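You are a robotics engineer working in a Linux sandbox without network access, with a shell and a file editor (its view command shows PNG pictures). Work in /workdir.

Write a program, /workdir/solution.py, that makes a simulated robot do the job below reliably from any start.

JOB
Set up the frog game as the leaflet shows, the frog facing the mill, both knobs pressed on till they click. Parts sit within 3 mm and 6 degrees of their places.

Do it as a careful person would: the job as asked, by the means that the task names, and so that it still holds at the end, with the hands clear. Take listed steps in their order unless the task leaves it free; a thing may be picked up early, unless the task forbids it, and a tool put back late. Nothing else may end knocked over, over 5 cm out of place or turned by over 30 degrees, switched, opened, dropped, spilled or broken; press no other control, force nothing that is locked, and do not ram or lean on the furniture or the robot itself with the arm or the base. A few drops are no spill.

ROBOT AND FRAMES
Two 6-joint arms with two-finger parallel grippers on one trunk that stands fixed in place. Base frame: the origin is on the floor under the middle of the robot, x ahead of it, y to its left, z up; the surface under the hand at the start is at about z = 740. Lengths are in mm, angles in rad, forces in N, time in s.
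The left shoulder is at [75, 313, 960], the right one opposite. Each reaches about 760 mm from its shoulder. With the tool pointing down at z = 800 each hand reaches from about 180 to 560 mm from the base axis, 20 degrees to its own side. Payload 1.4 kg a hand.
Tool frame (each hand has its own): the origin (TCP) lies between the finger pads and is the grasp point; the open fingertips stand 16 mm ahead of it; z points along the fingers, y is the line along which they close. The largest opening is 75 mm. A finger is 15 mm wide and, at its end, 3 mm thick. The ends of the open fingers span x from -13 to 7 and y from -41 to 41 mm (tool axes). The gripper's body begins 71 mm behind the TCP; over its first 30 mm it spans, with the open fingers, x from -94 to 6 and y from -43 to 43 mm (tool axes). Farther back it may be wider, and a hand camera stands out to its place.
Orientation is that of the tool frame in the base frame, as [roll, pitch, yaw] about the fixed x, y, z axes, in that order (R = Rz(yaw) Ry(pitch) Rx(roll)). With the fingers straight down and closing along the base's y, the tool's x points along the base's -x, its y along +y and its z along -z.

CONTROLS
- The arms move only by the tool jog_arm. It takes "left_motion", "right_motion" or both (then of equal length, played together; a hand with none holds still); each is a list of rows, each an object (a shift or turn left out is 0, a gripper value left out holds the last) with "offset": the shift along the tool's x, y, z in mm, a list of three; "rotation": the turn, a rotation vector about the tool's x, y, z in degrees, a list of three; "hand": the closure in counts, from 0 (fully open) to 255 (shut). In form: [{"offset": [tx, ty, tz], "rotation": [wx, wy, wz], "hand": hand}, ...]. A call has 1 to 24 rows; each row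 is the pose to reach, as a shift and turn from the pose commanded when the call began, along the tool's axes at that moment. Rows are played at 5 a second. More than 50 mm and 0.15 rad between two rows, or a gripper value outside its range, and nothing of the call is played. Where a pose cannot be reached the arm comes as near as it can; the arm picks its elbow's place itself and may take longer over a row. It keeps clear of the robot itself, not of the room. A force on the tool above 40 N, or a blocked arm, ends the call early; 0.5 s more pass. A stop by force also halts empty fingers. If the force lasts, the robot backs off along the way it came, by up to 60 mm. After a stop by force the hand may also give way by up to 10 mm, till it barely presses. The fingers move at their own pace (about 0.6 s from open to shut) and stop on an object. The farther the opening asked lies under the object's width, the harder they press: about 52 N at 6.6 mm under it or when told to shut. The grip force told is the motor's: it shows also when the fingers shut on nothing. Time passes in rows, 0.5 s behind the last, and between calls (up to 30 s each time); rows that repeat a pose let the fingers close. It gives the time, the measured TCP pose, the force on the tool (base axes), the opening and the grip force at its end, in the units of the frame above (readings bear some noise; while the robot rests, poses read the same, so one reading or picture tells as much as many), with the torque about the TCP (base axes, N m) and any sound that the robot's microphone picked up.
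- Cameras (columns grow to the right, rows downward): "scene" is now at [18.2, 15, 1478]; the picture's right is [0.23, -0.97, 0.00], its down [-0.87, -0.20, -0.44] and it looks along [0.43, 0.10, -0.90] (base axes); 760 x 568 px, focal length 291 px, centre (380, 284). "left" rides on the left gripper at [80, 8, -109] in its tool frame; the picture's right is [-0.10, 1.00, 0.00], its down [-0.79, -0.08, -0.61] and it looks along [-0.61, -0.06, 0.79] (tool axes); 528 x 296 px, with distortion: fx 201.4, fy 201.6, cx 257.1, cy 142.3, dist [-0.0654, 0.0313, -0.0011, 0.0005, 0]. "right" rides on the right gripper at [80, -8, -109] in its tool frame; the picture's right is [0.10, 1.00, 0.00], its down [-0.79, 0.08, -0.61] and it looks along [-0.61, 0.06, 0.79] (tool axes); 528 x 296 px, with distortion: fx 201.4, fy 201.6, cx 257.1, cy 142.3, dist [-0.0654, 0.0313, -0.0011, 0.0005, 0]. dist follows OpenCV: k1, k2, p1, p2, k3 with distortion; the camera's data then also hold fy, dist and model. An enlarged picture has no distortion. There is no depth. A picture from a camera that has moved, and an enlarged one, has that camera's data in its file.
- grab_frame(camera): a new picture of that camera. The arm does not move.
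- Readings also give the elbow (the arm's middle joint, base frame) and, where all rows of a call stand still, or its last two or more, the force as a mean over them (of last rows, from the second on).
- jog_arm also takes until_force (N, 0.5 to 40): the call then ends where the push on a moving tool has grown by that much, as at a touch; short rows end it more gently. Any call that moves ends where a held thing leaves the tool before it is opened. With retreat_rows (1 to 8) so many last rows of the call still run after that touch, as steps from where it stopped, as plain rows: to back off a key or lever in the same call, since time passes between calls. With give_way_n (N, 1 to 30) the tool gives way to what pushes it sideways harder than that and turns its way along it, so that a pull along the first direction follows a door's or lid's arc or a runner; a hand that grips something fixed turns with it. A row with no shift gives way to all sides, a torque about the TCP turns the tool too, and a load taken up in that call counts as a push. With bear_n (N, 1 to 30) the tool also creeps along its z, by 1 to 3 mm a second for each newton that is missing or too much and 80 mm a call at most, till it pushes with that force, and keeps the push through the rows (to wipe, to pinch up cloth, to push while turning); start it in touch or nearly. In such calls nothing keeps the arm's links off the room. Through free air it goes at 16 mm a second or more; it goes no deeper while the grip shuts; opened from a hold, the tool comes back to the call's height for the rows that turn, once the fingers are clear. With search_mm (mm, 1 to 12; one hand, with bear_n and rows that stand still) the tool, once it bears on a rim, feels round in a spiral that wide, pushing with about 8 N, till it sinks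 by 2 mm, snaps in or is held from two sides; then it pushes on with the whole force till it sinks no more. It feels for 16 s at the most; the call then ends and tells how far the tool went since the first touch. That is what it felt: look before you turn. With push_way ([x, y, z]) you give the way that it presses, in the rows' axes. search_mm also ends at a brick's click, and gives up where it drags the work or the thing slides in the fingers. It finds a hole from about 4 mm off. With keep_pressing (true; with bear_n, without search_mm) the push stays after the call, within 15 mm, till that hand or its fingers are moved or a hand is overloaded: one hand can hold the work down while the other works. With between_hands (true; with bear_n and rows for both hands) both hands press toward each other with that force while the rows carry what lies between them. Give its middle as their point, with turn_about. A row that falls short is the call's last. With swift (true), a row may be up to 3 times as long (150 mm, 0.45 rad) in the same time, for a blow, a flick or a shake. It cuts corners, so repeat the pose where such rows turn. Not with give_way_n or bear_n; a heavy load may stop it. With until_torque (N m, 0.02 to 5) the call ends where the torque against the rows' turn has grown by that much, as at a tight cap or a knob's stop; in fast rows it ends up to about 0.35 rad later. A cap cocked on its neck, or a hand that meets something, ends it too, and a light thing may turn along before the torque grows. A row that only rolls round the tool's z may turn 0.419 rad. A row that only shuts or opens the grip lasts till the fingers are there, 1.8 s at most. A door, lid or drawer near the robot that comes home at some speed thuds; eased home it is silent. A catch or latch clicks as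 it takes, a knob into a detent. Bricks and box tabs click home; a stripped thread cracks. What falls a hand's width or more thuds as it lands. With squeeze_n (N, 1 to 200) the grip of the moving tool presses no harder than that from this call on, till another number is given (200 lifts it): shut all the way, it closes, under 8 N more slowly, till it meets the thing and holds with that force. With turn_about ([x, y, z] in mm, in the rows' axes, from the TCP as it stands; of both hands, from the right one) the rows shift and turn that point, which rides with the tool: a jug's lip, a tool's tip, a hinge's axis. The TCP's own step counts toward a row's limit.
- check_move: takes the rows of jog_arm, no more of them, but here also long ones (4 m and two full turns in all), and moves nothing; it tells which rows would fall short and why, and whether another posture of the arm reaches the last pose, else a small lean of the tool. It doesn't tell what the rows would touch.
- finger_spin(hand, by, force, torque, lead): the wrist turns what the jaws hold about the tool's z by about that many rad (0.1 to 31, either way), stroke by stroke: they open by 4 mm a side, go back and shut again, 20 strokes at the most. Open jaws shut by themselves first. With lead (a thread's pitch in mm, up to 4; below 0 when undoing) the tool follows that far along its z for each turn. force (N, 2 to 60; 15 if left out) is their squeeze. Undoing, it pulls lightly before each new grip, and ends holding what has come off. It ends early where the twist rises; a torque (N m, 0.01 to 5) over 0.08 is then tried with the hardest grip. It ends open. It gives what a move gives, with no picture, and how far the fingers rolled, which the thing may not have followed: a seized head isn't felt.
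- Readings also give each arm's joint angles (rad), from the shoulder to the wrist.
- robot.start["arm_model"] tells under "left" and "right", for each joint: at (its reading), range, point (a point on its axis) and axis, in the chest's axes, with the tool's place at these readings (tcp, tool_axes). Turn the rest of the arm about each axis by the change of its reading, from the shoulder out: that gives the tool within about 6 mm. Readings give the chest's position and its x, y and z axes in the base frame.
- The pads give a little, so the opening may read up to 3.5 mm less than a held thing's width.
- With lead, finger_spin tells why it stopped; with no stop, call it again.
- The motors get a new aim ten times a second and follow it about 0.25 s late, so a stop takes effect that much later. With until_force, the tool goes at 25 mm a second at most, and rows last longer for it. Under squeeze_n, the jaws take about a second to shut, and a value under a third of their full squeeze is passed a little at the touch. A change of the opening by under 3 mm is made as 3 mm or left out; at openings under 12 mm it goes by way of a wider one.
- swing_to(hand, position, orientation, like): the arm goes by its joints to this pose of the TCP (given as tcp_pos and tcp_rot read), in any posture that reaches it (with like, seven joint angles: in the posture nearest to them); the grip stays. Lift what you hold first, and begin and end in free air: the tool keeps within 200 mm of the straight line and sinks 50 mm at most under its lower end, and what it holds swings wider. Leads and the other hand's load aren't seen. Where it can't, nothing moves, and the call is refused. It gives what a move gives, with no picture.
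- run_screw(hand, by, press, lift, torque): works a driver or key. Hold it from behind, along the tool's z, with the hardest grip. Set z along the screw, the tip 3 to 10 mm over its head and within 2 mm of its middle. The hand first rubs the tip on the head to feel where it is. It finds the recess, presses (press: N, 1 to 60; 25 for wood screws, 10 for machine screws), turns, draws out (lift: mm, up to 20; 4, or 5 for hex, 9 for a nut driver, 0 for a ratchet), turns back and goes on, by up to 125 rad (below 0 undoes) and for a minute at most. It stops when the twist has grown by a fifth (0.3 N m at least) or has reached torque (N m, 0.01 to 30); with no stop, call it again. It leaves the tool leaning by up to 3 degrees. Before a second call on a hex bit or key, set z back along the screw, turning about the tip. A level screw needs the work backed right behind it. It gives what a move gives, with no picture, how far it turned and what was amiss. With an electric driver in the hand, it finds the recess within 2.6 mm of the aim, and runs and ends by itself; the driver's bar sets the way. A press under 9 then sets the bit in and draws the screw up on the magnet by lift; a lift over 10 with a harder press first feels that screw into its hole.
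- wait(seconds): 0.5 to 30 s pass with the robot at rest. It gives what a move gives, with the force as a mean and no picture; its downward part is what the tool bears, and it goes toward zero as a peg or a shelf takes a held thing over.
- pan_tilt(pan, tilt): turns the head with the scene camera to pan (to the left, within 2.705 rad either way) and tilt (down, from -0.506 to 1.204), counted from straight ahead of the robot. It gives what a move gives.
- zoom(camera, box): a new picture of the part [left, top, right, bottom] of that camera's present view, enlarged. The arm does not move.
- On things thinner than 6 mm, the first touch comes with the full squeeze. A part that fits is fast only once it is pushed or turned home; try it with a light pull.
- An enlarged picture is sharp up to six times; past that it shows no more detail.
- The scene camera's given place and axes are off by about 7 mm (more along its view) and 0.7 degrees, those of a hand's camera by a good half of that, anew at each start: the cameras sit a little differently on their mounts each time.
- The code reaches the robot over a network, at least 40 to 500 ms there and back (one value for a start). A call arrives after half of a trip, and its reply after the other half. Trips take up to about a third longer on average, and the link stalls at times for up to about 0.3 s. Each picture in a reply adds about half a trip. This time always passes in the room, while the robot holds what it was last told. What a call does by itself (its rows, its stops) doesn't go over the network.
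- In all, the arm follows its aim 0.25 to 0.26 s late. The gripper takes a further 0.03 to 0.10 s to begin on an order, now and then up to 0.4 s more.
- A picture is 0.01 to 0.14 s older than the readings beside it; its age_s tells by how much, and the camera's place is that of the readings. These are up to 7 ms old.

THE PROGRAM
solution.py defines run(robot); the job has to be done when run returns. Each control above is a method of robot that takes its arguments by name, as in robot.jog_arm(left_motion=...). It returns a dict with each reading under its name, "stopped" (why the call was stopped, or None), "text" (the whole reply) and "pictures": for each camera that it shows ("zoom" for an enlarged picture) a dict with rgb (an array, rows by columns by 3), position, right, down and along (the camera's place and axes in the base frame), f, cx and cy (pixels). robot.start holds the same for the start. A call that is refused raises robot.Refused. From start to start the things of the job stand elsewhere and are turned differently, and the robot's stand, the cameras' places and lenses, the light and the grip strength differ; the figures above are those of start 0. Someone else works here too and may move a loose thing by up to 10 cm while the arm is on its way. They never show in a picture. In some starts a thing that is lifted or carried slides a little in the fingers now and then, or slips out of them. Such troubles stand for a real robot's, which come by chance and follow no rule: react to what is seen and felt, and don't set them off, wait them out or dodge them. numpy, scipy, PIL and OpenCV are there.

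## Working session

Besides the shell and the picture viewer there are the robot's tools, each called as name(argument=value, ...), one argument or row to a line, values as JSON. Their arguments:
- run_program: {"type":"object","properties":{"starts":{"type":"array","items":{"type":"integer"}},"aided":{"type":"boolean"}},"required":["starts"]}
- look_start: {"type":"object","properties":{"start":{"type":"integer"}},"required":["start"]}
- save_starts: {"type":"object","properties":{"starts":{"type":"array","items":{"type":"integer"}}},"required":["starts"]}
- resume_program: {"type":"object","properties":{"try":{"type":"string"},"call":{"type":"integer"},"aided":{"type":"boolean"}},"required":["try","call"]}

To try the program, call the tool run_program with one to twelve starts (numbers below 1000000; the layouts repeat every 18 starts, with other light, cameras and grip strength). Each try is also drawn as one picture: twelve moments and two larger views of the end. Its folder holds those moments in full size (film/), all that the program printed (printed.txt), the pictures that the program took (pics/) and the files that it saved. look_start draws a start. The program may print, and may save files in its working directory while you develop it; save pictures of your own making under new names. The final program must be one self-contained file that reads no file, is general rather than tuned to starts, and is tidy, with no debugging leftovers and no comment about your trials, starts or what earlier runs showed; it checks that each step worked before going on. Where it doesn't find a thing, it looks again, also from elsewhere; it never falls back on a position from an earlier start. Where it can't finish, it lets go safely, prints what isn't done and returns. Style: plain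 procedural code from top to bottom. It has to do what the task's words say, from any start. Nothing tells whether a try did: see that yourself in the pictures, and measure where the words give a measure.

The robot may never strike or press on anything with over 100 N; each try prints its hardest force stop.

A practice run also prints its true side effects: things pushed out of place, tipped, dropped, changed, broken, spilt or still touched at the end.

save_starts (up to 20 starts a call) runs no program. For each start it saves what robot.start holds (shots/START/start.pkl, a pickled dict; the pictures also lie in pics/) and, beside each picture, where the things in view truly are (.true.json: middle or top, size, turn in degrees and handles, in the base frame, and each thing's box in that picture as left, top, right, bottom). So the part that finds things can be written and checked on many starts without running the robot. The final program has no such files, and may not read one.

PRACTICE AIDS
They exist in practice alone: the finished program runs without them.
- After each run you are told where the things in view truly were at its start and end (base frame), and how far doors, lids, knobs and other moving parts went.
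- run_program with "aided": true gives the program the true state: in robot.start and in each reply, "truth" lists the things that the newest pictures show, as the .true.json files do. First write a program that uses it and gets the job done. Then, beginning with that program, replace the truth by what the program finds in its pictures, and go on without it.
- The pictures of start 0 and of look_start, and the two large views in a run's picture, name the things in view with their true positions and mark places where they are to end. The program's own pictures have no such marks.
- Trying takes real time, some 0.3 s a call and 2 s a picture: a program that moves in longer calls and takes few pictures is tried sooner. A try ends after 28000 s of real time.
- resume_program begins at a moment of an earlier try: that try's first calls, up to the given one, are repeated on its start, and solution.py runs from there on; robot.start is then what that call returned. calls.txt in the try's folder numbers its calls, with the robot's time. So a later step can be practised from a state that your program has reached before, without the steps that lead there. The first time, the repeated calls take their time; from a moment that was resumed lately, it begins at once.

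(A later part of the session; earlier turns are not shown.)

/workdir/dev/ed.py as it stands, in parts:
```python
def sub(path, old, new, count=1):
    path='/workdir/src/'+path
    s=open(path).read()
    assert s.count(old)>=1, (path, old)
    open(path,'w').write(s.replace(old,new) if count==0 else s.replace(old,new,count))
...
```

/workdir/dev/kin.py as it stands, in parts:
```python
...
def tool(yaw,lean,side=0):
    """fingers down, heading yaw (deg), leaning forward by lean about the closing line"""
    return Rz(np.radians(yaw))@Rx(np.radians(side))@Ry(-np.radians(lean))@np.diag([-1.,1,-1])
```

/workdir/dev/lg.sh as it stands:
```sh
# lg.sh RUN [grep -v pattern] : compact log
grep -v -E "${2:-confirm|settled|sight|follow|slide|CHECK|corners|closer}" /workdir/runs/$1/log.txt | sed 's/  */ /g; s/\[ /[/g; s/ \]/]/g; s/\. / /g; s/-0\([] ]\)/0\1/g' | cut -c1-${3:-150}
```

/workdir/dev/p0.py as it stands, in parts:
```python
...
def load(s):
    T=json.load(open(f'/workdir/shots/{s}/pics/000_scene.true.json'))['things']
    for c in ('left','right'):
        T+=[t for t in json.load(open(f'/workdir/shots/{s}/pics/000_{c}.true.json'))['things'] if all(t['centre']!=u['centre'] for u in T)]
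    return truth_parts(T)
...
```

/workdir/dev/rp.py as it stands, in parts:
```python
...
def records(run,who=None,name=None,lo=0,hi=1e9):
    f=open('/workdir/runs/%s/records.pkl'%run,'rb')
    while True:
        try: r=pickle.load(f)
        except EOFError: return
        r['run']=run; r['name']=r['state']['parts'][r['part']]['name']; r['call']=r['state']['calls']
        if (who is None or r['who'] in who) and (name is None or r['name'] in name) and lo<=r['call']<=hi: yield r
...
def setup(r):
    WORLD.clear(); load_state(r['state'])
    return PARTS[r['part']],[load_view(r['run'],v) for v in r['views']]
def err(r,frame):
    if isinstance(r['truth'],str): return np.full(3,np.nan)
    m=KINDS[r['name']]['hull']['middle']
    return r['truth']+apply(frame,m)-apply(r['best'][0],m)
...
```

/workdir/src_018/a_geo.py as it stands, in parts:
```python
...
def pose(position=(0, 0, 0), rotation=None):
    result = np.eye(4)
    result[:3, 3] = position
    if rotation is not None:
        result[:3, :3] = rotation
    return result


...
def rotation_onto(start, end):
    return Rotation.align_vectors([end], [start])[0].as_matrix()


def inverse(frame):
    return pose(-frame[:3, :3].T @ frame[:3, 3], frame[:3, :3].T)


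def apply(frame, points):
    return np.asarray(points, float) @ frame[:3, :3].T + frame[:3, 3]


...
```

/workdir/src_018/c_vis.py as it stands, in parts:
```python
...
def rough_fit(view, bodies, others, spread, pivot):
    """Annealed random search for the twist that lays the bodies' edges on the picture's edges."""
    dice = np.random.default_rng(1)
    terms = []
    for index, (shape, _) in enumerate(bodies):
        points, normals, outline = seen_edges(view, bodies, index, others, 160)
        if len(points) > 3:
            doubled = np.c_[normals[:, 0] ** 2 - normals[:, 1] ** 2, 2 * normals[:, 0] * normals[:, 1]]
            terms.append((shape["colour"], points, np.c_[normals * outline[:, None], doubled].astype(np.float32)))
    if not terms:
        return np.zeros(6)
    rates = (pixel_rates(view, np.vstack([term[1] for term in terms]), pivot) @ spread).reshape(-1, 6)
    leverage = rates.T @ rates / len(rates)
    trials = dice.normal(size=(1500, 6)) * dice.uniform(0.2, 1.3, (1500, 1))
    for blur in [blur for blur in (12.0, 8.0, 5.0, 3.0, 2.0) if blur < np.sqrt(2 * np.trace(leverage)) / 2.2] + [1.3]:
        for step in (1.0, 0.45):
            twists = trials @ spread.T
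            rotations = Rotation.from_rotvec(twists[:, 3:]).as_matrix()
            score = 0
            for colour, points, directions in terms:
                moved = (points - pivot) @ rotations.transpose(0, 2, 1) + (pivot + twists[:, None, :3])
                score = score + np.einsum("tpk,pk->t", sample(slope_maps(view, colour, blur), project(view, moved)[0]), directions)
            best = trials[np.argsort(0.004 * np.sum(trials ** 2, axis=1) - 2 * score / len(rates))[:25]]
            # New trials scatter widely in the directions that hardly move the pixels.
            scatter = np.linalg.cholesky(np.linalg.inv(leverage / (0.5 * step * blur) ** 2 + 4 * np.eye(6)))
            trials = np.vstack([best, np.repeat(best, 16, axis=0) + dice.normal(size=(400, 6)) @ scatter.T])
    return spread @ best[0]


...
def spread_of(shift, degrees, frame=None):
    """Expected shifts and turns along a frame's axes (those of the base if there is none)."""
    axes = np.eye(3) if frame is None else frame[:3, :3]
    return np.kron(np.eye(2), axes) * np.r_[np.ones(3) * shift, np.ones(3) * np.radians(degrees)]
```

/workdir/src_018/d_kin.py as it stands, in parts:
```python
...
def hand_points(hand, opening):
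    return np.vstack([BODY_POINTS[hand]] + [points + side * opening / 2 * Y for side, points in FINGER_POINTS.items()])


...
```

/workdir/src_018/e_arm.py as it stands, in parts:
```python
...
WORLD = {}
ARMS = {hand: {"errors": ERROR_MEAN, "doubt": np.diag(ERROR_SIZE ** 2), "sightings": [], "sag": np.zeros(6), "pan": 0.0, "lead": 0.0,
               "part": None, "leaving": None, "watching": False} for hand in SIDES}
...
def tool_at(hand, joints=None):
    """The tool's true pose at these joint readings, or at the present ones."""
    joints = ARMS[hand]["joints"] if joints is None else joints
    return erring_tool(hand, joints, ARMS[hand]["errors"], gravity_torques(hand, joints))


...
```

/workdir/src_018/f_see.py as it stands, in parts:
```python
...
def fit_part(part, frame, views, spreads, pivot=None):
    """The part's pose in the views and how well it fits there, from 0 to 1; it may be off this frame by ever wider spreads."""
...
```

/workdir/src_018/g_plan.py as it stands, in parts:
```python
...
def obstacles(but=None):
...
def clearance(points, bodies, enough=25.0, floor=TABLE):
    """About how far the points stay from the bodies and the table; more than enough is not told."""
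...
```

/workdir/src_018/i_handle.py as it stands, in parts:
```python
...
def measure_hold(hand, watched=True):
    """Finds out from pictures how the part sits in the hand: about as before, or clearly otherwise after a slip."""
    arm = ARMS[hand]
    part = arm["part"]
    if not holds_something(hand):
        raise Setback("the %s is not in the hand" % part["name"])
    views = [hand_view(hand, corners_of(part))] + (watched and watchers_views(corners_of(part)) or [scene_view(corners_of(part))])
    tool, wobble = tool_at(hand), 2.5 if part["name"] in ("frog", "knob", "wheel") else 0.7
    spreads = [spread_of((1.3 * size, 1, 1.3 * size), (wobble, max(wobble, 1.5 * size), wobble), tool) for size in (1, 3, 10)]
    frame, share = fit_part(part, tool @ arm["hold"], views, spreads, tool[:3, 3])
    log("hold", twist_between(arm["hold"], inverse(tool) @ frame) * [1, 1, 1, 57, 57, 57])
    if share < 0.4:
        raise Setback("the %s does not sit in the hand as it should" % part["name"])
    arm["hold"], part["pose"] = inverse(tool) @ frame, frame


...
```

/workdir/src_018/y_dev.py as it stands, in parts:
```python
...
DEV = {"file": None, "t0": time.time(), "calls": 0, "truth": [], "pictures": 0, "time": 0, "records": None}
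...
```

View /workdir/dev/m.png

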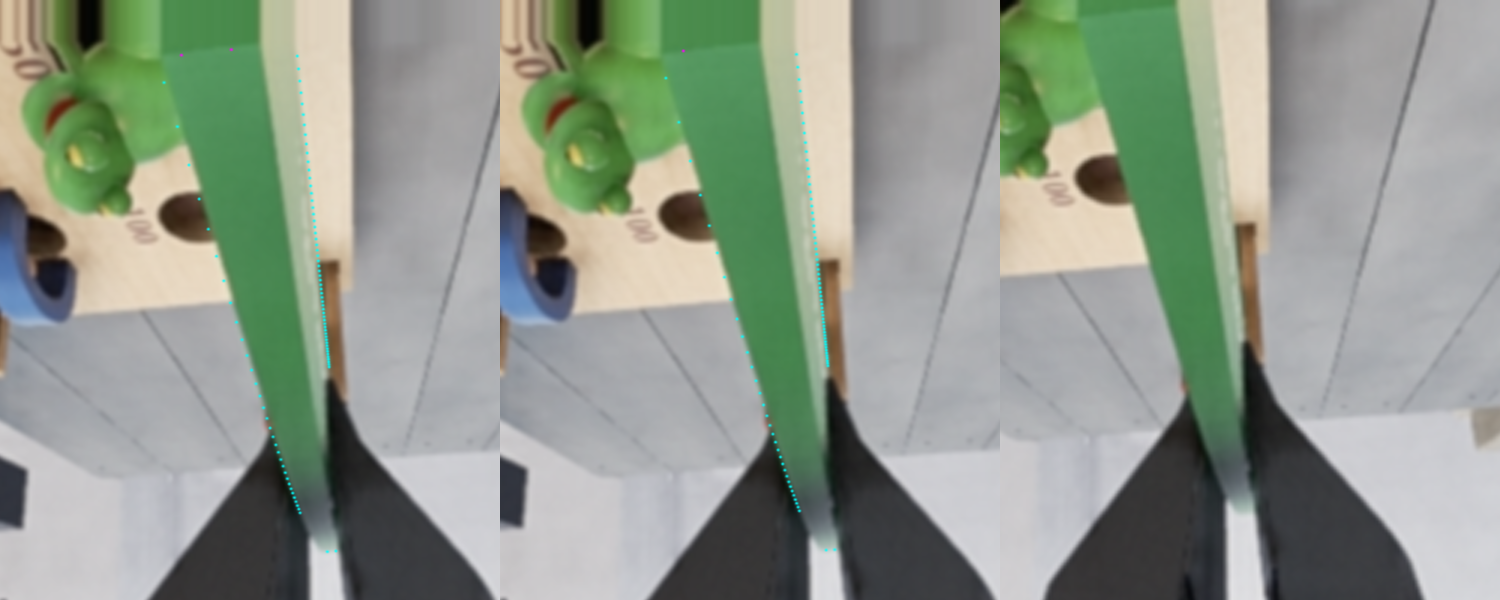

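```bash
cd /workdir; cat > /tmp/e.py <<'E'
exec(open('/workdir/dev/ed.py').read())
sub('c_vis.py','''            twists = trials @ spread.T
''','''            trials = np.clip(trials, -3, 3)
            twists = trials @ spread.T
''')
sub('i_handle.py','''2.5 if part["name"] in ("frog", "knob", "wheel") else 0.7
''','''2.5 if part["name"] in ("frog", "knob", "wheel") else 0.3 if "panel" in part["name"] else 0.7
''')
E
python /tmp/e.py
cat > dev/gd.py <<'E'
exec(open('/workdir/dev/rp.py').read())
E_=[]
for run in sys.argv[1:]:
    out=[]; fix=None
    for r in records(run,who=['measure_hold'],name=['back panel','side panel']):
        part,views=setup(r); h=[h for h in ARMS if ARMS[h]['part']][0]; tool=tool_at(h)
        k=0 if r['name']=='back panel' else 1
        H=inverse(tool)@r['frame']; n=H[:3,k]*np.sign(H[1,k])
        if fix is not None and views[1]['camera']!='scene': H=pose(rotation=rotation_onto(n,fix))@H
        sp=[spread_of((1.3*s,1,1.3*s),(0.3,max(0.3,1.5*s),0.3),tool) for s in (1,3,10)]
        f,s=fit_part(part,tool@H,views,sp,tool[:3,3])
        H=inverse(tool)@f; fix=n=H[:3,k]*np.sign(H[1,k])
        out.append('%.1f,%.1f'%(n[0]*57.3,n[2]*57.3))
        if views[1]['camera']!='scene': E_.append(np.r_[err(r,r['best'][0]),err(r,f)])
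    print(run[9:],*out)
E_=np.array(E_); print(np.nanstd(E_,0),np.nanmax(np.abs(E_),0))
E
(python dev/gd.py 018_start2 018_start14 > /tmp/o1 &) ; python dev/gd.py 018_start8 018_start10; sleep 20; cat /tmp/o1
```

```text
8 -0.3,0.1 -0.1,0.1 -0.1,0.0 -0.0,0.0 0.0,0.1 0.0,0.0 0.1,0.0 0.0,0.1 -0.1,0.2 0.1,0.3 0.1,0.3 0.1,0.4 0.2,0.5 0.0,0.4 -0.0,0.4 -0.0,0.3 -0.2,-0.3 -0.0,-0.0 0.0,0.1 0.0,0.2 -0.0,0.2 -0.0,0.2 0.0,0.2 0.0,0.2 0.0,0.2 0.0,0.3 0.4,1.5 0.2,1.4
10 -0.7,-0.1 -0.6,-0.2 -0.5,-0.3 -0.5,-0.4 -0.4,-0.4 -0.4,-0.4 -0.5,-0.4 -0.5,-0.3 -0.5,-0.3 -0.5,-0.3 -0.7,-0.2 -0.7,-0.0 -0.8,-0.2 -0.6,-0.3 -0.5,-0.3 -0.5,-0.4 -0.5,-0.2 -0.8,-0.3 -0.8,-0.2 -1.0,-0.2 -1.1,-0.1 -1.1,0.1 -1.1,0.1 -1.2,-0.0 -0.7,0.0 -0.7,-0.0 -0.9,-0.2 -0.7,-0.2 -0.8,-0.2 -0.8,-0.1 -0.9,-0.2 -1.0,-0.2 -0.4,0.2 -0.1,0.6 0.1,0.9 0.1,1.0 0.1,1.1 -0.0,1.0 -0.1,0.9 -0.1,0.9 -0.6,0.3
[1.   0.82 0.62 1.02 0.83 0.6 ] [2.55 2.15 2.16 2.89 2.65 2.19]
2 -0.7,0.1 -0.6,0.1 -0.6,-0.0 -0.5,-0.1 -0.5,-0.0 -0.4,-0.1 -0.4,-0.0 -0.4,-0.0 -0.5,0.1 -0.7,0.4 -0.9,0.1 -0.9,0.1 -0.5,-0.1 -0.4,-0.1 -0.4,-0.0 -0.4,-0.1 -0.4,-0.1 -0.4,-0.1 -0.4,-0.1 -0.5,0.0 -0.6,0.0 -0.6,0.0 -0.7,0.1 -0.6,0.2 -0.5,0.2 -0.5,0.3 -0.7,0.2 -0.5,0.1 -0.4,-0.1 -0.3,0.0 -0.4,0.1 -0.2,0.6 -0.1,1.1 -0.1,1.1 -0.1,1.1 -0.1,1.3 -0.1,1.4 -0.1,1.5 -0.2,1.5
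14 0.1,0.5 0.1,0.2 0.1,-0.1 0.1,-0.2 0.1,-0.2 0.2,-0.2 0.2,-0.2 0.1,-0.1 -0.2,0.1 -0.0,0.0 -0.0,-0.0 -0.1,-0.0 0.1,0.1 0.1,0.0 0.1,0.1 0.2,0.0 -0.0,-0.2 0.2,-0.0 0.3,0.1 0.2,0.0 0.5,0.7 0.6,1.0 0.6,1.0 0.4,0.9
[0.86 0.75 0.64 0.74 0.59 0.66] [2.29 2.78 2.02 2.62 1.56 2.02]
```

```bash
cd /workdir; L="confirm|settled|follow|slide|CHECK|sight"; sh dev/lg.sh 018_start10 "$L" 140 | awk '$1>=660 && $1<=735' | grep -v " hold \["; echo; sh dev/lg.sh 018_start4 "$L" 140 | awk '$1>=195 && $1<=232' | grep -v " hold \["
```

```text
661 grasp 5.20 6
664 fit measure_hold side panel 0.92 0 ((s 0.93 100) (l 0.91 80)) [-1.4 1.1 -0.3 0.7 0.2 -0.5] [1.4 0.5 -0.1]
665 watch right 11 2.32 [23.9 -193.7 120.5] [4.6 6.6 -6.]
671 fit measure_hold side panel 0.77 1 ((l 0.85 73) (r 0.79 150)) [-2 0.3 -0.4 0.3 0.7 0.3] [-1.1 0.3 0.3]
676 fit measure_hold side panel 0.76 1 ((l 0.88 81) (r 0.75 150)) [2.2 -0.2 1.4 -0.3 -0.4 0.3] [0.7 0 1.1]
684 fit measure_hold side panel 0.81 0 ((l 0.89 80) (r 0.76 150)) [-0.2 0.2 0.5 0 0 0.1] [0.1 0.7 0.9]
684 above [0 0 0.] [-0.3 -0.5 -0.1]
685 below [-1.2 -0.8 -0.8]
687 fit measure_hold side panel 0.70 0 ((l 0.63 80) (r 0.73 150)) [0 -0.1 0.3 -0.1 -0.1 -0.1] [0.6 0.1 1.7]
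687 below [-1.1 -1.4 0.1]
691 fit measure_hold side panel 0.81 1 ((r 0.84 150) (l 0.87 80)) [-1.3 0 -0.1 0.3 -0.1 -0.5] [-0.9 0 1.3]
699 fit measure_hold side panel 0.75 0 ((r 0.84 150) (l 0.58 74)) [-0.2 -0.1 -0.7 0.1 0.1 -0.1] [-0.9 -0.6 1.9]
699 above [0 0 0.] [-1.2 0.2 -1.]
700 below [-1.7 1.3 0.8]
702 fit measure_hold side panel 0.77 1 ((l 0.84 74) (r 0.80 150)) [0.6 -0.2 0.1 -0.2 -0.1 0.] [-0.2 -0.4 1.8]
702 below [-1 1.3 0.5]
703 sink [-2.4 0.5 27.7] [0.2 0.5 -0.3] [-1 3.3 0.]
704 sink [-2.3 1.1 18.] [0.3 0.5 -0.2] [-0.6 1 0.]
705 sink [-1.9 0.7 8.3] [0.1 0.4 -0.2] [0.5 0.3 0.1]
706 sink [-1.2 0.5 2.] [0.2 0.3 -0.1] [0.4 1.7 0.3]
707 sink [-1.2 0.5 2.] [0.2 0.3 -0.1] [-0.7 2.6 1.]
708 sink [-0.5 1 0.5] [0.2 0 -0.1] [0.1 -2.4 3.8]
711 fit measure_hold side panel 0.86 0 ((l 0.63 23) (r 0.90 148)) [-0.5 0.5 0.2 0.4 -0.2 -0.2] [-1.1 -0.5 1.3]
711 rests [-0.3 -0.1 3.3] [0.5 -0.2 -0.3]
711 SETBACK the side panel does not go all the way down
717 fit measure_hold side panel 0.85 0 ((s 0.96 142) (l 0.65 80)) [0.5 0.3 0.6 -0.4 -0.3 -0.2] [0.4 -1.2 0.7]
723 fit measure_hold side panel 0.81 0 ((s 0.92 123) (l 0.65 80)) [0.3 -0.7 -1 0.1 0.2 -0.] [0.8 0.8 0.5]
731 fit measure_hold side panel 0.84 0 ((l 0.64 80) (s 0.96 127)) [0.2 0.1 0.1 -0.1 0 0.1] [0.3 0.6 -0.3]
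731 above [0 0 0.] [0.8 -0.3 0.7]
732 below [-2.5 0.1 -0.2]
734 fit measure_hold side panel 0.83 0 ((s 0.92 118) (l 0.64 57)) [0.3 0 -0.4 0.2 -0.1 -0.1] [1 0.5 -0.1]
734 below [-2 -0.1 -0.1]

196 fit come_to wheel 0.60 0 ((r 0.60 150)) [0 1.2 0.1 0.1 0 0.4] [3.9 -0.4 0.2]
198 grasp 25.50 27
201 fit measure_hold wheel 0.70 0 ((s 0.82 89) (r 0.63 150)) [0.8 -0.4 -0.5 -0.5 -0.2 0.2] [4.3 -0.5 -1.]
202 watch left 25 0.69 [105.4 268.9 107.4] [2.1 -7.7 -6.]
208 fit measure_hold wheel 0.70 0 ((r 0.59 150) (l 0.81 150)) [-0.5 -0.5 1 0.3 0.3 0.7] [0 -1.6 -0.7]
216 fit measure_hold wheel 0.60 0 ((l 0.62 150) (r 0.58 150)) [0.1 -0.6 0.7 -5.1 -0.4 -1.7] [0.1 -0.6 -2.2]
216 above [0 0 0.] [0.1 -1.6 0.3]
217 below [0 4.5 1.5]
219 fit measure_hold wheel 0.41 0 ((l 0.55 150) (r 0.27 150)) [0.2 -1.2 -0.5 -4.3 -1.5 -3.5] [0 1.4 -5.2]
219 below [0 2.4 1.3]
220 sink [-1.3 5.7 6.2] [1.4 1.1 -2.4] [-1.5 -1 15.8]
221 sink [-1.4 5.6 5.7] [1.4 1.1 -2.3] [-0.9 -0.9 19.6]
222 sink [-1.6 5.6 4.2] [1.7 0.9 -1.9] [-0.4 -3.7 21.6]
223 sink [-1.4 5.5 4.] [1.7 0.9 -1.9] [-1.2 -3.4 19.1]
224 sink [-0.8 5.5 1.5] [1.7 0.7 -0.8] [-0.5 -3.7 15.1]
225 sink [-0.5 5.4 1.3] [1.6 0.8 -0.7] [-1.1 -3.1 14.9]
226 sink [-0.6 4.6 0.9] [1.5 0.6 -0.8] [0.6 -1.6 15.5]
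229 fit measure_hold wheel 0.65 1 ((r 0.65 150) (l 0.73 137)) [0.4 -4 4.3 -13.1 4.6 4.1] [-1.3 -2.1 -1.2]
229 rests [-0.3 -0.1 5.3] [-11.9 5.2 3.3]
229 SETBACK the wheel does not go all the way down
```

```bash
cd /workdir; cat > dev/ge.py <<'E'
exec(open('/workdir/dev/rp.py').read())
DEV['file']=open('/dev/null','w')
run='018_start8'
r=list(records(run,who=['measure_hold'],lo=346,hi=346))[0]
full=pickle.load(open(sorted(glob.glob('/workdir/runs/%s/state_*.pkl'%run))[0],'rb'))
part,views=setup(r); WORLD['leaflet']=full['world'].get('leaflet')
h='left'; arm=ARMS[h]; tool=tool_at(h); arm['hold']=inverse(tool)@r['best'][0]; part['pose']=r['best'][0]
points=np.vstack([hand_points(h,arm['opening']),apply(arm['hold'],part['kind']['points'])])
print(tool[:3,3],part['pose'][:3,3],WORLD['leaflet']['corners'].min(0),WORLD['leaflet']['corners'].max(0))
for b in obstacles(part):
    c=clearance(apply(tool,points),[b],25,0)
    if c<25: print(c,b[1][:3,3],b[0]['half'])
E
python dev/ge.py; sh dev/lg.sh 018_start6 "confirm|settled|follow|slide|CHECK|sight" 140 | awk '$1>=655 && $1<=690' | grep -v " hold \["; sh dev/lg.sh 018_start14 "settled|follow|slide|CHECK|sight" 160 | awk '$1>=444 && $1<=462' | grep -v " hold \["
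```

```text
[714.58 301.17 860.96] [724.51 304.26 775.84] [ 727.55 -252.    740.  ] [ 899.55  228.   1070.  ]
655 dipped [2.5 -2.4 -0.7]
656 dipped [2.8 -2.6 -0.9]
657 slid [-0.1 -0.3 -4.8] [-6.4 -5.9 -0.1]
658 slid [1 -0.3 -6.5] [-6.5 0 0.2]
659 sink [0.5 -0.1 5.8] [-0.4 0.2 -0.2] [-1.8 3.6 -0.3]
660 sink [0.3 0.1 2.2] [-0.3 0.3 -0.3] [-0.9 1.8 2.8]
661 sink [0.3 0.2 1.8] [-0.3 0.3 -0.3] [0.9 -0.3 6.5]
662 sink [0.3 0.4 1.3] [-0.4 0.2 -0.5] [0.8 -1 10.8]
665 fit measure_hold short post 0.91 0 ((l 0.92 145) (r 0.89 91)) [-0.6 -0.7 -0.8 -0.2 0.1 0.] [0.2 -1.3 1.5]
665 rests [-0.4 -0.8 1.5] [-0.4 0.5 -0.5]
673 fit look_closer short post 0.69 0 ((s 0.48 150) (r 0.90 150)) [0.6 -0.2 2.9 -0.8 -1.1 -0.9] [0.4 -0.5 2.9]
673 DONE short post False True
677 fit look_closer short post 0.21 0 ((s 0.21 150)) [0 0 0 0 0 0.] [0.4 -0.5 2.9]
677 lost short post 0.47 1.00
678 fit look_closer short post 0.68 0 ((s 0.68 150)) [0 -0.3 0 0 0 -1.1] [0.4 -0.9 0.]
678 STEP short post at [-102 142.] 1
679 fit look_closer short post 0.92 0 ((s 0.92 150)) [0 0.1 0 0.1 -0.1 -0.1] [-1.9 0.7 0.1]
679 PLAN short post left 0.75 True 24 [-2.9 0 53.4] [2.4 0 -9.7] (46 46)
681 fit come_to short post 0.94 0 ((l 0.94 150)) [-0.5 1.2 -0.1 0 0 0.2] [-2.4 1.9 0.]
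683 fit come_to short post 0.90 0 ((l 0.90 150)) [0.2 -1.5 0.1 0 -0.1 -0.2] [-2.3 0.5 0.1]
686 grasp 23.40 24
689 fit measure_hold short post 0.91 0 ((l 0.89 150) (s 0.93 150)) [0.2 0.4 0.2 0.6 -0.3 -0.1] [-2.1 0.8 1.5]
689 corners ((10 [1 1]) (10 [-1 -1]) (10 [1 -1]) (10 [-1 1]))
690 watch right 27 1.18 [174 -190.2 194.5] [-0.6 6.4 -7.6]
448 fit look_closer tall post 0.85 0 ((s 0.83 150) (r 0.87 150)) [0 0.4 -1.8 0.2 0.2 0.9] [0.9 -0.2 -1.3]
448 DONE tall post True True
452 fit look_closer short post 0.00 0 ((s 0.00 150)) [0 0 0 0 0 0.] [168.6 48.1 0.1]
452 lost short post 0.00 1.00
453 confirm scene upright short post 109.63 [555.1 389 740.1] -173.88 ((short 0.92) (short 0.88) (short 0.92)) [2.2 -0.2 0.1]
453 STEP short post at [-102 -142.] 1
454 fit look_closer short post 0.88 0 ((s 0.88 150)) [0.1 0.1 0 0.1 -0.1 0.1] [2.4 0.4 0.]
454 PLAN short post left 0.78 True 24 [-3.2 0 53.1] [3.4 0 -9.4] (46 46)
456 fit come_to short post 0.96 0 ((l 0.96 150)) [-0.3 -1.5 0.1 0 0 -0.] [2.1 -1.2 0.1]
459 fit come_to short post 0.93 0 ((l 0.93 150)) [-0.3 1.3 -0.1 0 0 0.2] [1.8 0.1 -0.]
461 grasp 23.20 24
```

```bash
cd /workdir; for d in runs/018_start* runs/015_start[35]; do echo -n "${d#runs/}: "; grep -A1 "HEARD" $d/log.txt | grep press | sed 's/  */ /g' | cut -d' ' -f3- | tr '\n' ';'; echo; done; grep -h HEARD runs/018*/log.txt | cut -d' ' -f2- | sort | uniq -c; sh dev/lg.sh 018_start1 "confirm|settled|follow|slide|CHECK|sight" 140 | awk '$1>=712 && $1<=800' | grep -v " hold \["
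```

```text
018_start0: 10 [ 0.1 -1.7 -5. ] [-0.3 0.1 -0.1] [ 0. -0.4 14.1];10 [-0.2 -0.7 -1.1] [-0.1 -0.2 -0.5] [ 0.3 0.3 17.2];
018_start1: 15 [-4.3 -4.8 -7.7] [-0.8 1.1 0.3] [-1.2 -0.5 18.6];4 [-0.9 0.9 -0.8] [ 0.2 -0. -0.6] [2. 1.5 5.3];
018_start10: 10 [-2.4 -3.2 -4. ] [-0.5 0.4 -0. ] [-0.4 -1. 10.4];15 [-1.2 -0.2 -2.2] [0.1 0.2 0. ] [ 0.6 1.5 20.5];
018_start11: 
018_start13: 20 [ -4.2 -6.2 -12.4] [-1.3 1.3 -0. ] [-1.2 -1.2 22.2];10 [-2.1 0.4 -1.8] [ 0.3 -0. -0. ] [ 1.4 1.2 13.9];
018_start14: 10 [-3.3 -2.8 -5.2] [-0.8 0.9 -0.3] [-2.4 -1.9 12.8];15 [-2.2 -1.8 -2.4] [-0.5 0.2 -0.1] [ 1.2 1.1 18.8];
018_start2: 10 [-3.1 -2.9 -4.6] [-0.6 0.6 -0.4] [-2. -2. 11.8];15 [-1.9 -0.6 -2.3] [-0. 0.3 0.4] [-0.6 -0.7 15.4];
018_start4: 20 [ -4.9 -4.6 -10.5] [-1.1 0.9 -0.1] [ 1.5 -0.3 23.5];15 [-1.7 0.1 -3.3] [0.3 0.5 0.2] [-0.7 0.1 19.4];
018_start6: 20 [ -5.2 -7.8 -10.9] [-1.8 1.3 -0. ] [ 1.7 1.3 22.2];10 [-1.1 -1.5 -1.8] [-0. 0.2 0. ] [ 0.5 0.2 11.2];
018_start7: 10 [-0.5 -1.8 -4.2] [-0.7 0.1 -0.6] [-2.2 -3. 13.3];20 [-1.4 0.6 -2.7] [-0.3 0.5 -0.4] [-1.1 -1.1 21.4];
018_start8: 10 [-2.6 -2.3 -5.2] [-1. 0. 0.1] [-1.9 -2.8 13.5];20 [-3.6 -1.9 -4.6] [-0.3 0.3 0.4] [ 0.6 0.3 25.4];
018_start9: 10 [-2.8 0.5 -3.9] [-0.3 0.6 0.4] [-0.5 -0.4 13.9];10 [-2.2 1.3 -1.6] [0.1 0.6 0. ] [-0.9 0.2 11.7];
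015_start3: 10 [-2.5 1.3 -3.9] [0.3 0.6 0.4] [-0.2 -1.9 15.6];10 [-1.1 0.4 -1.1] [ 0.4 0.2 -0. ] [ 0.2 0.4 15.7];
015_start5: 20 [ -3.2 -6.4 -10.6] [-1.5 0.7 -0.3] [-1.3 0.3 21.9];4 [ 0.2 -0.7 -0.2] [-0. -0.3 -0.3] [2.9 1.2 8.2];
     22 HEARD snap
712 fit measure_hold knob 0.71 0 ((s 0.52 27) (r 0.78 70)) [-0.6 1 0 -0.1 1.9 2.5] [-2 -0.6 0.2]
713 watch left 40 0.79 [-194.9 10.1 96.] [5.7 -5.7 -6.]
719 fit measure_hold knob 0.79 0 ((r 0.79 70) (l 0.79 56)) [0.4 1.5 -0.1 1.8 -0.4 3.5] [1.5 -1.5 1.6]
721 fit onto_peg tall post 0.82 0 ((r 0.79 150) (l 0.85 150)) [0.5 0.3 -1 0 0.1 0.] [1.5 -1.1 -0.5]
721 peg [0.6 0.4 -1.]
729 fit measure_hold knob 0.79 0 ((r 0.76 69) (l 0.84 56)) [-0.6 -0.9 0.1 -0.5 0 3.9] [-0.6 -0.4 1.2]
729 above [0 0 0.] [0.9 -1.5 0.7]
730 below [2.9 4.5 9.]
732 fit measure_hold knob 0.79 0 ((l 0.82 56) (r 0.77 69)) [0.3 -0.1 0.9 0.9 1 -1.5] [-0.1 0 1.]
732 below [4.2 4.6 9.5]
736 fit measure_hold knob 0.71 0 ((r 0.70 69) (l 0.73 55)) [-0.4 -0.4 -0.3 -0.3 -0.3 2.5] [0.5 -1.2 1.2]
739 fit measure_hold knob 0.78 0 ((l 0.83 54) (r 0.74 70)) [0.2 -0.2 0 -0.2 -0.5 7.9] [-0.5 -0.6 0.9]
739 above [0 0 0.] [1.1 -0.7 -0.5]
740 below [4 4 8.5]
742 fit measure_hold knob 0.75 0 ((l 0.71 53) (r 0.77 70)) [0.6 0.4 1 0.5 0.3 -0.8] [0.7 -1.9 0.7]
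742 below [5.3 4.6 9.3]
746 fit measure_hold knob 0.82 0 ((r 0.81 70) (l 0.82 54)) [-0.9 -0.5 -1.1 -0.6 0.6 5.1] [0.7 -1.3 2.3]
751 fit measure_hold knob 0.80 0 ((l 0.82 55) (r 0.78 70)) [-0.2 -0.3 0.2 0 0.3 -3.2] [-0.1 -1.1 1.6]
751 above [1.2 0 0.] [2.3 0 0.1]
752 below [5.9 5.4 9.7]
754 fit measure_hold knob 0.79 0 ((r 0.81 70) (l 0.77 52)) [0.8 0.4 0.8 0 -0.9 -3.8] [0.3 -1.6 0.5]
754 below [7.5 5.9 10.]
758 fit measure_hold knob 0.78 0 ((l 0.76 54) (r 0.80 70)) [-0.4 -0.5 -0.8 -0.2 0.8 0.2] [0.9 -1.6 1.6]
765 fit measure_hold knob 0.79 0 ((l 0.76 54) (r 0.82 70)) [-0.2 -0.2 -0.3 -0.2 -0.1 3.7] [0.8 -1.9 2.]
765 above [0 1.2 0.] [0.2 0.1 -0.4]
766 below [-2.6 -1.3 0.]
768 fit measure_hold knob 0.79 0 ((l 0.74 54) (r 0.83 70)) [0.2 -0.1 0.4 0 -0.3 0.3] [0.2 -1.4 1.6]
768 below [-1.5 -1.4 0.2]
769 press 4 [-1.3 -1.8 0.2] [0.1 0.2 0.2] [-2.2 -2.1 5.7]
770 press 10 [-2.8 -3.2 -3.2] [-0.5 0.8 0.3] [-2.2 -1.2 12.3]
771 HEARD snap
771 press 15 [-4.3 -4.8 -7.7] [-0.8 1.1 0.3] [-1.2 -0.5 18.6]
781 fit look_closer knob 0.83 0 ((l 0.75 83) (s 0.91 87)) [-1.4 -0.1 -1.2 0.9 0.6 3.9] [0.8 -0.8 0.3]
781 DONE knob True True
784 STEP knob at [102 -142.] 1
785 fit look_closer knob 0.88 0 ((s 0.88 88)) [0 0.1 0 -0.1 0 -0.1] [-3.4 -1.2 0.5]
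785 PLAN knob right 1.68 True 27 [4.6 0 28.2] [-2.4 0 -9.7] (49 49)
787 fit come_to knob 0.89 0 ((r 0.89 87)) [-0.1 -2.4 0.2 -0.1 0 2.] [-3.6 -3.6 0.7]
790 fit come_to knob 0.88 0 ((r 0.88 89)) [0.5 1.9 0.1 -0.1 0 3.1] [-3 -1.6 0.8]
792 grasp 25.40 27
795 fit measure_hold knob 0.89 0 ((r 0.85 71) (s 0.94 62)) [0 1.2 -0.8 0.7 0.1 2.6] [-2.5 -2 0.6]
796 watch left 36 0.82 [-88.7 173.8 96.] [-2.1 -7.7 -6.]
```

```bash
cd /workdir; sh dev/lg.sh 018_start9 "settled|follow|slide|CHECK|sight" 170 | awk '$1>=664 && $1<=712' | grep -v " hold \["; awk '$1>=672 && $1<=678 || $1>=688 && $1<=695' runs/018_start9/calls.txt | cut -c1-100; grep -l "left the tool\|not in the hand" runs/*/log.txt; cat dev/slips.py
```

```text
665 fit look_closer side panel 0.97 0 ((r 0.97 122) (s 0.97 147)) [0.6 -0.3 -0.1 -0.3 -0.3 0.2] [0.7 -0.1 -0.1]
665 DONE side panel True True
668 STEP side panel at [0 142.] 1
669 fit look_closer side panel 0.94 0 ((s 0.94 150)) [0.2 0.1 0 0.2 -0.4 -0.] [-0.6 1.3 -0.1]
669 PLAN side panel left 0.49 True 6 [-2.5 0 49.7] [1.4 0 -9.9] (28 28)
671 fit come_to side panel 0.93 0 ((l 0.93 114)) [-0.8 0.9 -0.5 -0.1 0.1 0.5] [-1.4 2.3 -0.6]
673 fit come_to side panel 0.83 0 ((l 0.83 115)) [-0.6 -1.6 -0.4 -0.3 0.1 0.1] [-2 1 -1.]
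675 grasp 5.00 6
676 SETBACK the side panel is not in the hand
682 confirm scene upright side panel 344.10 [521.1 261.9 744.9] 0.30 ((side 0.93) (side 0.57)) [-0.9 1.4 -0.1]
682 STEP side panel at [0 142.] 2
683 fit look_closer side panel 0.94 0 ((s 0.94 150)) [0.3 0.1 0 0.2 -0.3 0.] [-0.9 1.4 -0.1]
683 PLAN side panel left 1.27 True 6 [16.2 0 52.9] [5.3 0 -8.5] (28 28)
686 fit come_to side panel 0.86 0 ((l 0.86 97)) [-0.5 0.4 -0.9 -0.7 0.1 1.] [-1.1 2.4 -1.]
688 fit come_to side panel 0.92 0 ((l 0.92 95)) [-0.7 -1.7 -0.5 0.2 0.1 -0.7] [-1.7 0.5 -1.4]
691 grasp 5.00 6
692 TEXT stopped in row 6 (left hand): the held thing left the tool; the commanded pose is now the measured one
693 SETBACK the arm stopped: stopped in row 6 (left hand): the held thing left the tool; the commanded pose is now the measured one
699 confirm scene upright side panel 337.80 [514.2 261.4 744.9] 0.29 ((side 0.93) (side 0.54)) [-0.7 1 -0.1]
699 STEP side panel at [0 142.] 3
700 fit look_closer side panel 0.93 0 ((s 0.93 150)) [0.3 0.2 0 0.2 -0.4 -0.] [-0.6 1.1 -0.1]
700 PLAN side panel left 1.99 True 6 [-2.5 0 49.7] [1.4 0 -9.9] (28 28)
703 fit come_to side panel 0.93 0 ((l 0.93 111)) [-0.5 1 -0.3 -0.1 0.1 0.6] [-1.2 2 -0.4]
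706 fit come_to side panel 0.87 0 ((l 0.87 113)) [-0.9 -1.9 -0.8 -0.3 0 0.1] [-2.1 0.2 -1.2]
708 grasp 5.00 6
711 fit measure_hold side panel 0.86 0 ((l 0.85 83) (s 0.87 136)) [-2.2 -0.6 -1.7 -0.3 2.5 -0.] [-1.5 0.8 -2.4]
712 watch right 52 2.25 [-88.7 -173.8 120.5] [-2.1 7.7 -6.]
672 827.1 s jog_arm
673 827.2 s zoom
674 828.7 s jog_arm
675 829.9 s jog_arm
676 831.5 s jog_arm
677 832.8 s jog_arm
678 834.4 s jog_arm
688 845.0 s zoom
689 846.6 s jog_arm
690 847.4 s jog_arm
691 848.6 s jog_arm
692 850.7 s jog_arm
693 851.5 s swing_to
694 852.5 s jog_arm
695 854.3 s jog_arm
runs/012_start12/log.txt
runs/015_start12/log.txt
runs/016_start12/log.txt
runs/016_start16/log.txt
runs/018_start9/log.txt
import sys,re,glob
import numpy as np
for d in sys.argv[1:]:
  for f in sorted(glob.glob('/workdir/runs/%s*/log.txt'%d)):
    out=[];n=0
    for l in open(f):
        m=re.match(r'(\d+) hold ([a-z ]+) [\(\d].*?\[(.*?)\]',l)
        if m:
            n+=1; v=np.array(m[3].split(),float)
            if np.linalg.norm(v[3:])>3.2 or np.linalg.norm(v[:3])>4: out.append('%s %s %s'%(m[1],m[2],' '.join('%.0f'%x for x in v)))
        if 'SETBACK' in l and 'left the tool' in l: out.append(l.split()[0]+' DROP')
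    print(f.split('/')[-2],n,' | '.join(out))
```

```bash
cd /workdir; for r in 012_start12 015_start12 016_start12 016_start16; do echo == $r; grep -E "PLAN|left the tool|not in the hand|HEARD thud|grasp|hold " runs/$r/log.txt | grep -B3 -E "SETBACK|thud" | grep -v "^--" | sed 's/  */ /g' | cut -c1-110; done
```

```text
== 012_start12
234 hold bridge (0.72 0.71 0.66) 17.60 [-0.3 0.2 -0.8 -0.4 0.3 -0.7] (truth [-0.3 0.1 1.6])
248 PLAN tall post left 3.32 True 24 [-4.2 0. 57.5] [ 6.9 0. -7.2] (46 46)
257 hold tall post (0.83 0.82) 23.20 [-0.3 -0.3 0.3 0.3 0.2 0. ] (truth [ 1.3 -0.6 -0.6])
258 HEARD {'stopped': 'stopped in row 6 (left hand): the held thing left the tool; the commanded pose is now t
stopped in row 6 (left hand): the held thing left the tool; the commanded pose is now the measured one
259 SETBACK the arm stopped: stopped in row 6 (left hand): the held thing left the tool; the commanded pose is
279 hold tall post (0.79 0.78 0.75) 23.20 [ 0. -0. 0.1 0. 0.1 0. ] (truth [-0.1 0.3 -1.3])
289 PLAN tall post left 3.27 True 24 [-4.2 0. 57.5] [ 6.9 0. -7.2] (46 46)
296 hold tall post (0.80 0.80) 23.20 [-1.1 -0.1 0.4 0.3 1.2 0.4] (truth [1. 1.5 0.7])
297 HEARD {'stopped': 'stopped in row 9 (left hand): the held thing left the tool; the commanded pose is now t
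stopped in row 9 (left hand): the held thing left the tool; the commanded pose is now the measured one
298 SETBACK the arm stopped: stopped in row 9 (left hand): the held thing left the tool; the commanded pose is
== 015_start12
396 hold tall post 1 0 ((0.95 116) (0.87 150)) [-0.2 0.1 0.1 0.1 0.2 0.3] [ 0.8 -1.1 0.5]
408 PLAN short post left 0.71 True 24 [-2.9 0. 53.4] [ 2.4 0. -9.7] (46 46)
418 hold short post 1 0 ((0.82 130) (0.89 150)) [ 1.1 -0.1 0.2 -0.1 0.2 0. ] [0.8 0.3 1.3]
419 HEARD thud
420 SETBACK the arm stopped: stopped in row 10 (left hand): the held thing left the tool; the commanded pose i
== 016_start12
358 fit measure_hold bridge 0.89 0 ((r 0.92 63) (s 0.87 150)) [-0. -0.1 -0.7 0. -0.4 0. ] [ 1.5 -1.5 1.4]
358 hold [ 0.7 -0. 0.3 0.1 -0.3 -0.2]
359 TEXT right joints allow a turn about the tool's z of: [2.967, -1.047] | stopped in row 12 (right hand): th
359 HEARD thud
360 SETBACK the arm stopped: stopped in row 12 (right hand): the held thing left the tool; the commanded pose 
609 fit measure_hold short post 0.92 0 ((l 0.92 150) (s 0.92 150)) [ 0.3 0.4 0. 0.1 -0.3 0.1] [0.3 0.3 1.5]
609 hold [-0.5 -0.1 -0.1 0.3 -0.2 -0.1]
610 TEXT left joints allow a turn about the tool's z of: [2.967, -1.222] | stopped in row 5 (left hand): the h
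611 SETBACK the arm stopped: stopped in row 5 (left hand): the held thing left the tool; the commanded pose is
== 016_start16
557 fit measure_hold side panel 0.92 0 ((l 0.92 97) (s 0.92 97)) [ 0.6 0.3 0.8 0.1 -0. -0.6] [ 0.2 2.1 -0.1]
557 hold [-1. 0.3 -0. 0.4 -0. 0.4]
558 TEXT left joints allow a turn about the tool's z of: [2.269, -1.92] | stopped in row 7 (left hand): the he
559 SETBACK the arm stopped: stopped in row 7 (left hand): the held thing left the tool; the commanded pose is
```

```bash
cd /workdir; sh dev/lg.sh 016_start16 "settled|follow|slide|CHECK|sight" 150 | awk '$1>=556' | grep -v " hold \[" | head -30; ls runs/016_start16/film; tail -5 runs/016_start16/printed.txt
```

```text
557 fit measure_hold side panel 0.92 0 ((l 0.92 97) (s 0.92 97)) [0.6 0.3 0.8 0.1 0 -0.6] [0.2 2.1 -0.1]
558 TEXT left joints allow a turn about the tool's z of: [2.269, -1.92] | stopped in row 7 (left hand): the held thing left the tool; the commanded po
559 SETBACK the arm stopped: stopped in row 7 (left hand): the held thing left the tool; the commanded pose is now the measured one
565 confirm scene upright side panel 158.39 [527.4 214.2 744.9] -0.58 ((side 0.95) (side 0.60)) [0.1 3.1 -0.1]
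565 STEP side panel at [0 -142.] 2
566 fit look_closer side panel 0.94 0 ((s 0.94 150)) [0.2 0.2 0 0.2 -0.4 0.1] [0 3.1 -0.1]
566 PLAN side panel left 5.58 True 6 [-4.3 0 47.] [7.7 0 -6.4] (28 28)
569 fit come_to side panel 0.94 0 ((l 0.94 93)) [-0.6 -2.3 -1.2 -0.3 0.2 0.6] [-0.4 1 -1.3]
571 fit come_to side panel 0.95 0 ((l 0.95 97)) [0.9 1 0.1 0.1 0.1 0.1] [0.6 1.9 -1.2]
573 grasp 5.00 6
576 fit measure_hold side panel 0.90 0 ((l 0.92 98) (s 0.87 100)) [-1.1 0.2 -0.3 -0.1 0.2 -0.4] [-0.1 1.6 0.1]
577 watch right 14 2.32 [23.9 -193.7 120.5] [4.6 6.6 -6.]
583 fit measure_hold side panel 0.87 0 ((l 0.85 97) (r 0.87 150)) [-1.1 0 -0.1 0.6 0.3 0.1] [-0.6 -0.3 0.4]
588 fit measure_hold side panel 0.87 0 ((l 0.86 98) (r 0.87 150)) [-0.6 0 -0.3 0.1 0 0.] [-0.4 -0.3 0.1]
588 above [0 0 0.] [-0.8 -0.1 -0.1]
589 below [-2.1 1.3 -1.4]
591 fit measure_hold side panel 0.90 0 ((l 0.90 96) (r 0.90 150)) [0.1 -0.1 0.4 -0.3 -0.1 -0.] [-0.5 -1 0.5]
591 below [-1.8 1.1 -0.6]
595 fit measure_hold side panel 0.88 0 ((l 0.89 93) (r 0.87 150)) [-0.4 0 0.3 0 0.1 0.] [-0.2 -0.9 -0.2]
603 fit measure_hold side panel 0.84 0 ((l 0.85 94) (r 0.83 150)) [-0.2 0 -0.2 0.1 0 -0.] [-0.5 -1.7 0.4]
603 above [0 0 0.] [0.6 -0.4 -0.9]
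604 below [-1 0 -0.8]
606 fit measure_hold side panel 0.85 0 ((r 0.85 150) (l 0.84 93)) [0.4 -0.1 -0.4 0 0 0.] [-2.1 -2.6 -0.]
606 below [-0.8 -0.3 -0.9]
607 sink [-1.8 0.9 24.2] [0.1 0.4 -0.4] [-0.9 3.3 -0.1]
608 sink [-1.3 0.8 13.2] [0.2 0.4 -0.4] [0 -0.6 1.1]
609 sink [-1.3 0.1 2.] [0.1 0.5 -0.2] [0.7 -0.1 0.5]
610 sink [-1.4 0.1 -0.3] [0 0.4 -0.3] [-0.6 -0.6 1.7]
613 fit measure_hold side panel 0.85 0 ((l 0.65 27) (r 0.91 96)) [-1 0.3 0.4 0.2 -0.3 0.2] [-0.9 -1.1 -0.]
613 rests [-1 -0.2 -0.] [-0.2 -0.3 0.]
00_0s.png
01_34s.png
02_80s.png
03_119s.png
04_167s.png
05_236s.png
06_367s.png
07_508s.png
08_626s.png
09_733s.png
10_903s.png
11_1047s.png
Setback: the knob is no longer where it was seen
Setback: the knob is no longer where it was seen
Setback: the knob is no longer where it was seen
Setback: the knob is no longer where it was seen
Not done: a knob is not in its place
```

```bash
cd /workdir; for d in runs/018_start*; do echo "${d#runs/018_start}: $(grep -m1 'follow board' $d/log.txt | cut -d' ' -f4- | sed 's/774.*\]//') || $(tac $d/log.txt | sed '/STEP push/q' | tac | grep 'follow board' | sed 's/.*\[//; s/774.*\]//; s/ [01]\.[0-9]*$//' | tr '\n' ';')" | sed 's/  */ /g'; done; tac runs/018_start0/log.txt | sed '/STEP push/q' | tac | grep slide | sed 's/  */ /g'
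```

```text
0: [551.7 0. 0.58 0.93 || 378.3 -3. 0.48;408. -3.1 0.42;460.7 -2.2 0.41;504.8 -1.5 0.40;551.9 -0.8 0.63;551.9 -0.9 0.67;
1: [549.8 -7.8 -0.39 0.89 || 377.6 -8.1 -0.80;412.2 -7.7 -0.86;458.1 -8. -0.95;500.7 -7.9 -0.80;554. -7.8 -0.36;553.9 -7.9 -0.23;
10: [563.3 -20.3 -0.08 0.94 || 377.7 -19.1 0.16;414.2 -18.5 0.08;466. -18.5 -0.29;513.1 -18.7 0.05;533. -19.4 -0.23;568.6 -19.7 0.26;568.6 -19.7 0.29;
11: [552.2 -18. -0.43 0.92 || 552.2 -18. -0.43;552.2 -18. -0.43;552.2 -18. -0.43;520.4 -17.9 -0.41;479.6 -18. -0.46;447.8 -18.2 -0.50;412.6 -18.8 -0.65;376.9 -18.2 -0.41;377. -18.2 -0.43;377. -18.2 -0.43;377. -18.2 -0.43;377. -18.2 -0.44;377. -18.2 -0.43;377. -18.2 -0.43;377. -18.2 -0.43;
13: [547.6 -13.2 0.10 0.91 || 376.1 -13.6 -0.08;405.5 -14.4 -0.62;457.6 -13.5 0.11;500.1 -13.2 0.22;550.7 -12.7 0.29;550.7 -12.8 0.32;
14: [555.2 -18.7 -0.25 0.91 || 373.8 -18.8 -0.25;408.2 -18.7 -0.27;459.1 -19.6 -0.47;506.9 -19.2 -0.48;555.8 -19.3 -0.40;555.8 -19.2 -0.43;555.8 -19.2 -0.41;555.7 -19.6 -0.39;555.7 -19.2 -0.33;
2: [539.2 -14.9 0.27 0.92 || 376.2 -15.7 0.12;404.4 -16.1 -0.37;451. -15.6 -0.17;496.5 -15.5 -0.08;537.2 -15.3 0.33;537.2 -15.3 0.42;
4: [555.3 -8.3 0.77 0.91 || 375.9 -5.3 0.98;407.6 -4.6 1.88;460.4 -5.3 1.48;507.7 -5.5 1.11;553.3 -5.8 0.71;553.3 -5.8 0.76;
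6: [542. 3.4 0.31 0.91 || 378.2 7.8 0.97;406.3 7.9 0.81;454. 7.2 0.94;498.2 7.2 0.79;542. 6. 0.30;541.9 6.1 0.36;
7: [561.5 -19. -0.35 0.93 || 374.4 -18.8 -0.21;405.4 -19.5 -0.56;448.9 -19.1 -0.30;484. -18.8 -0.30;527.4 -18.8 -0.63;558.5 -19.3 -0.60;558.4 -19.3 -0.60;
8: [548.5 -11.4 0.64 0.92 || 377.2 -11.6 0.46;404.1 -11.4 0.44;457.6 -10. 0.62;501.3 -9.5 1.09;547.3 -9.5 0.66;547.3 -9.5 0.64;
9: [540.2 -13.8 0.37 0.88 || 375.7 -14.7 0.12;401.4 -14.6 0.18;452.9 -14.2 0.66;497.2 -14.3 0.37;538.4 -13.8 0.02;538.4 -13.8 0.12;
781 slide left 3.00 [-7.4 0.2 0.9] [ 2.9 -0. -1.8 -0.5 2.4 0.7]
781 slide right 3.00 [-8.4 -0.3 1.7] [ 2.3 0.1 -2.1 0.4 3.2 -0.9]
783 slide left 5.68 [-7.9 2.4 2.2] [ 1.9 -0.8 2.7 0.3 -1.8 0.6]
783 slide right 5.76 [-8.5 -1.5 1.5] [ 1.6 1.7 2.1 0.1 -1.5 -0.7]
785 slide left 4.69 [-6.7 1.1 -0.3] [ 2.6 0.2 0.4 0.3 -0.3 0.4]
785 slide right 4.83 [-8.1 -1.3 0.3] [ 2.4 0.9 0.7 0.4 -0.1 -0.8]
787 slide left 4.91 [-7.2 1.1 0.6] [ 2.2 0.8 1.7 0.2 -0.7 0.3]
787 slide right 5.15 [-8.4 -0.8 -0.3] [ 2.5 1.5 1. 0.1 -0.4 -0.8]
```

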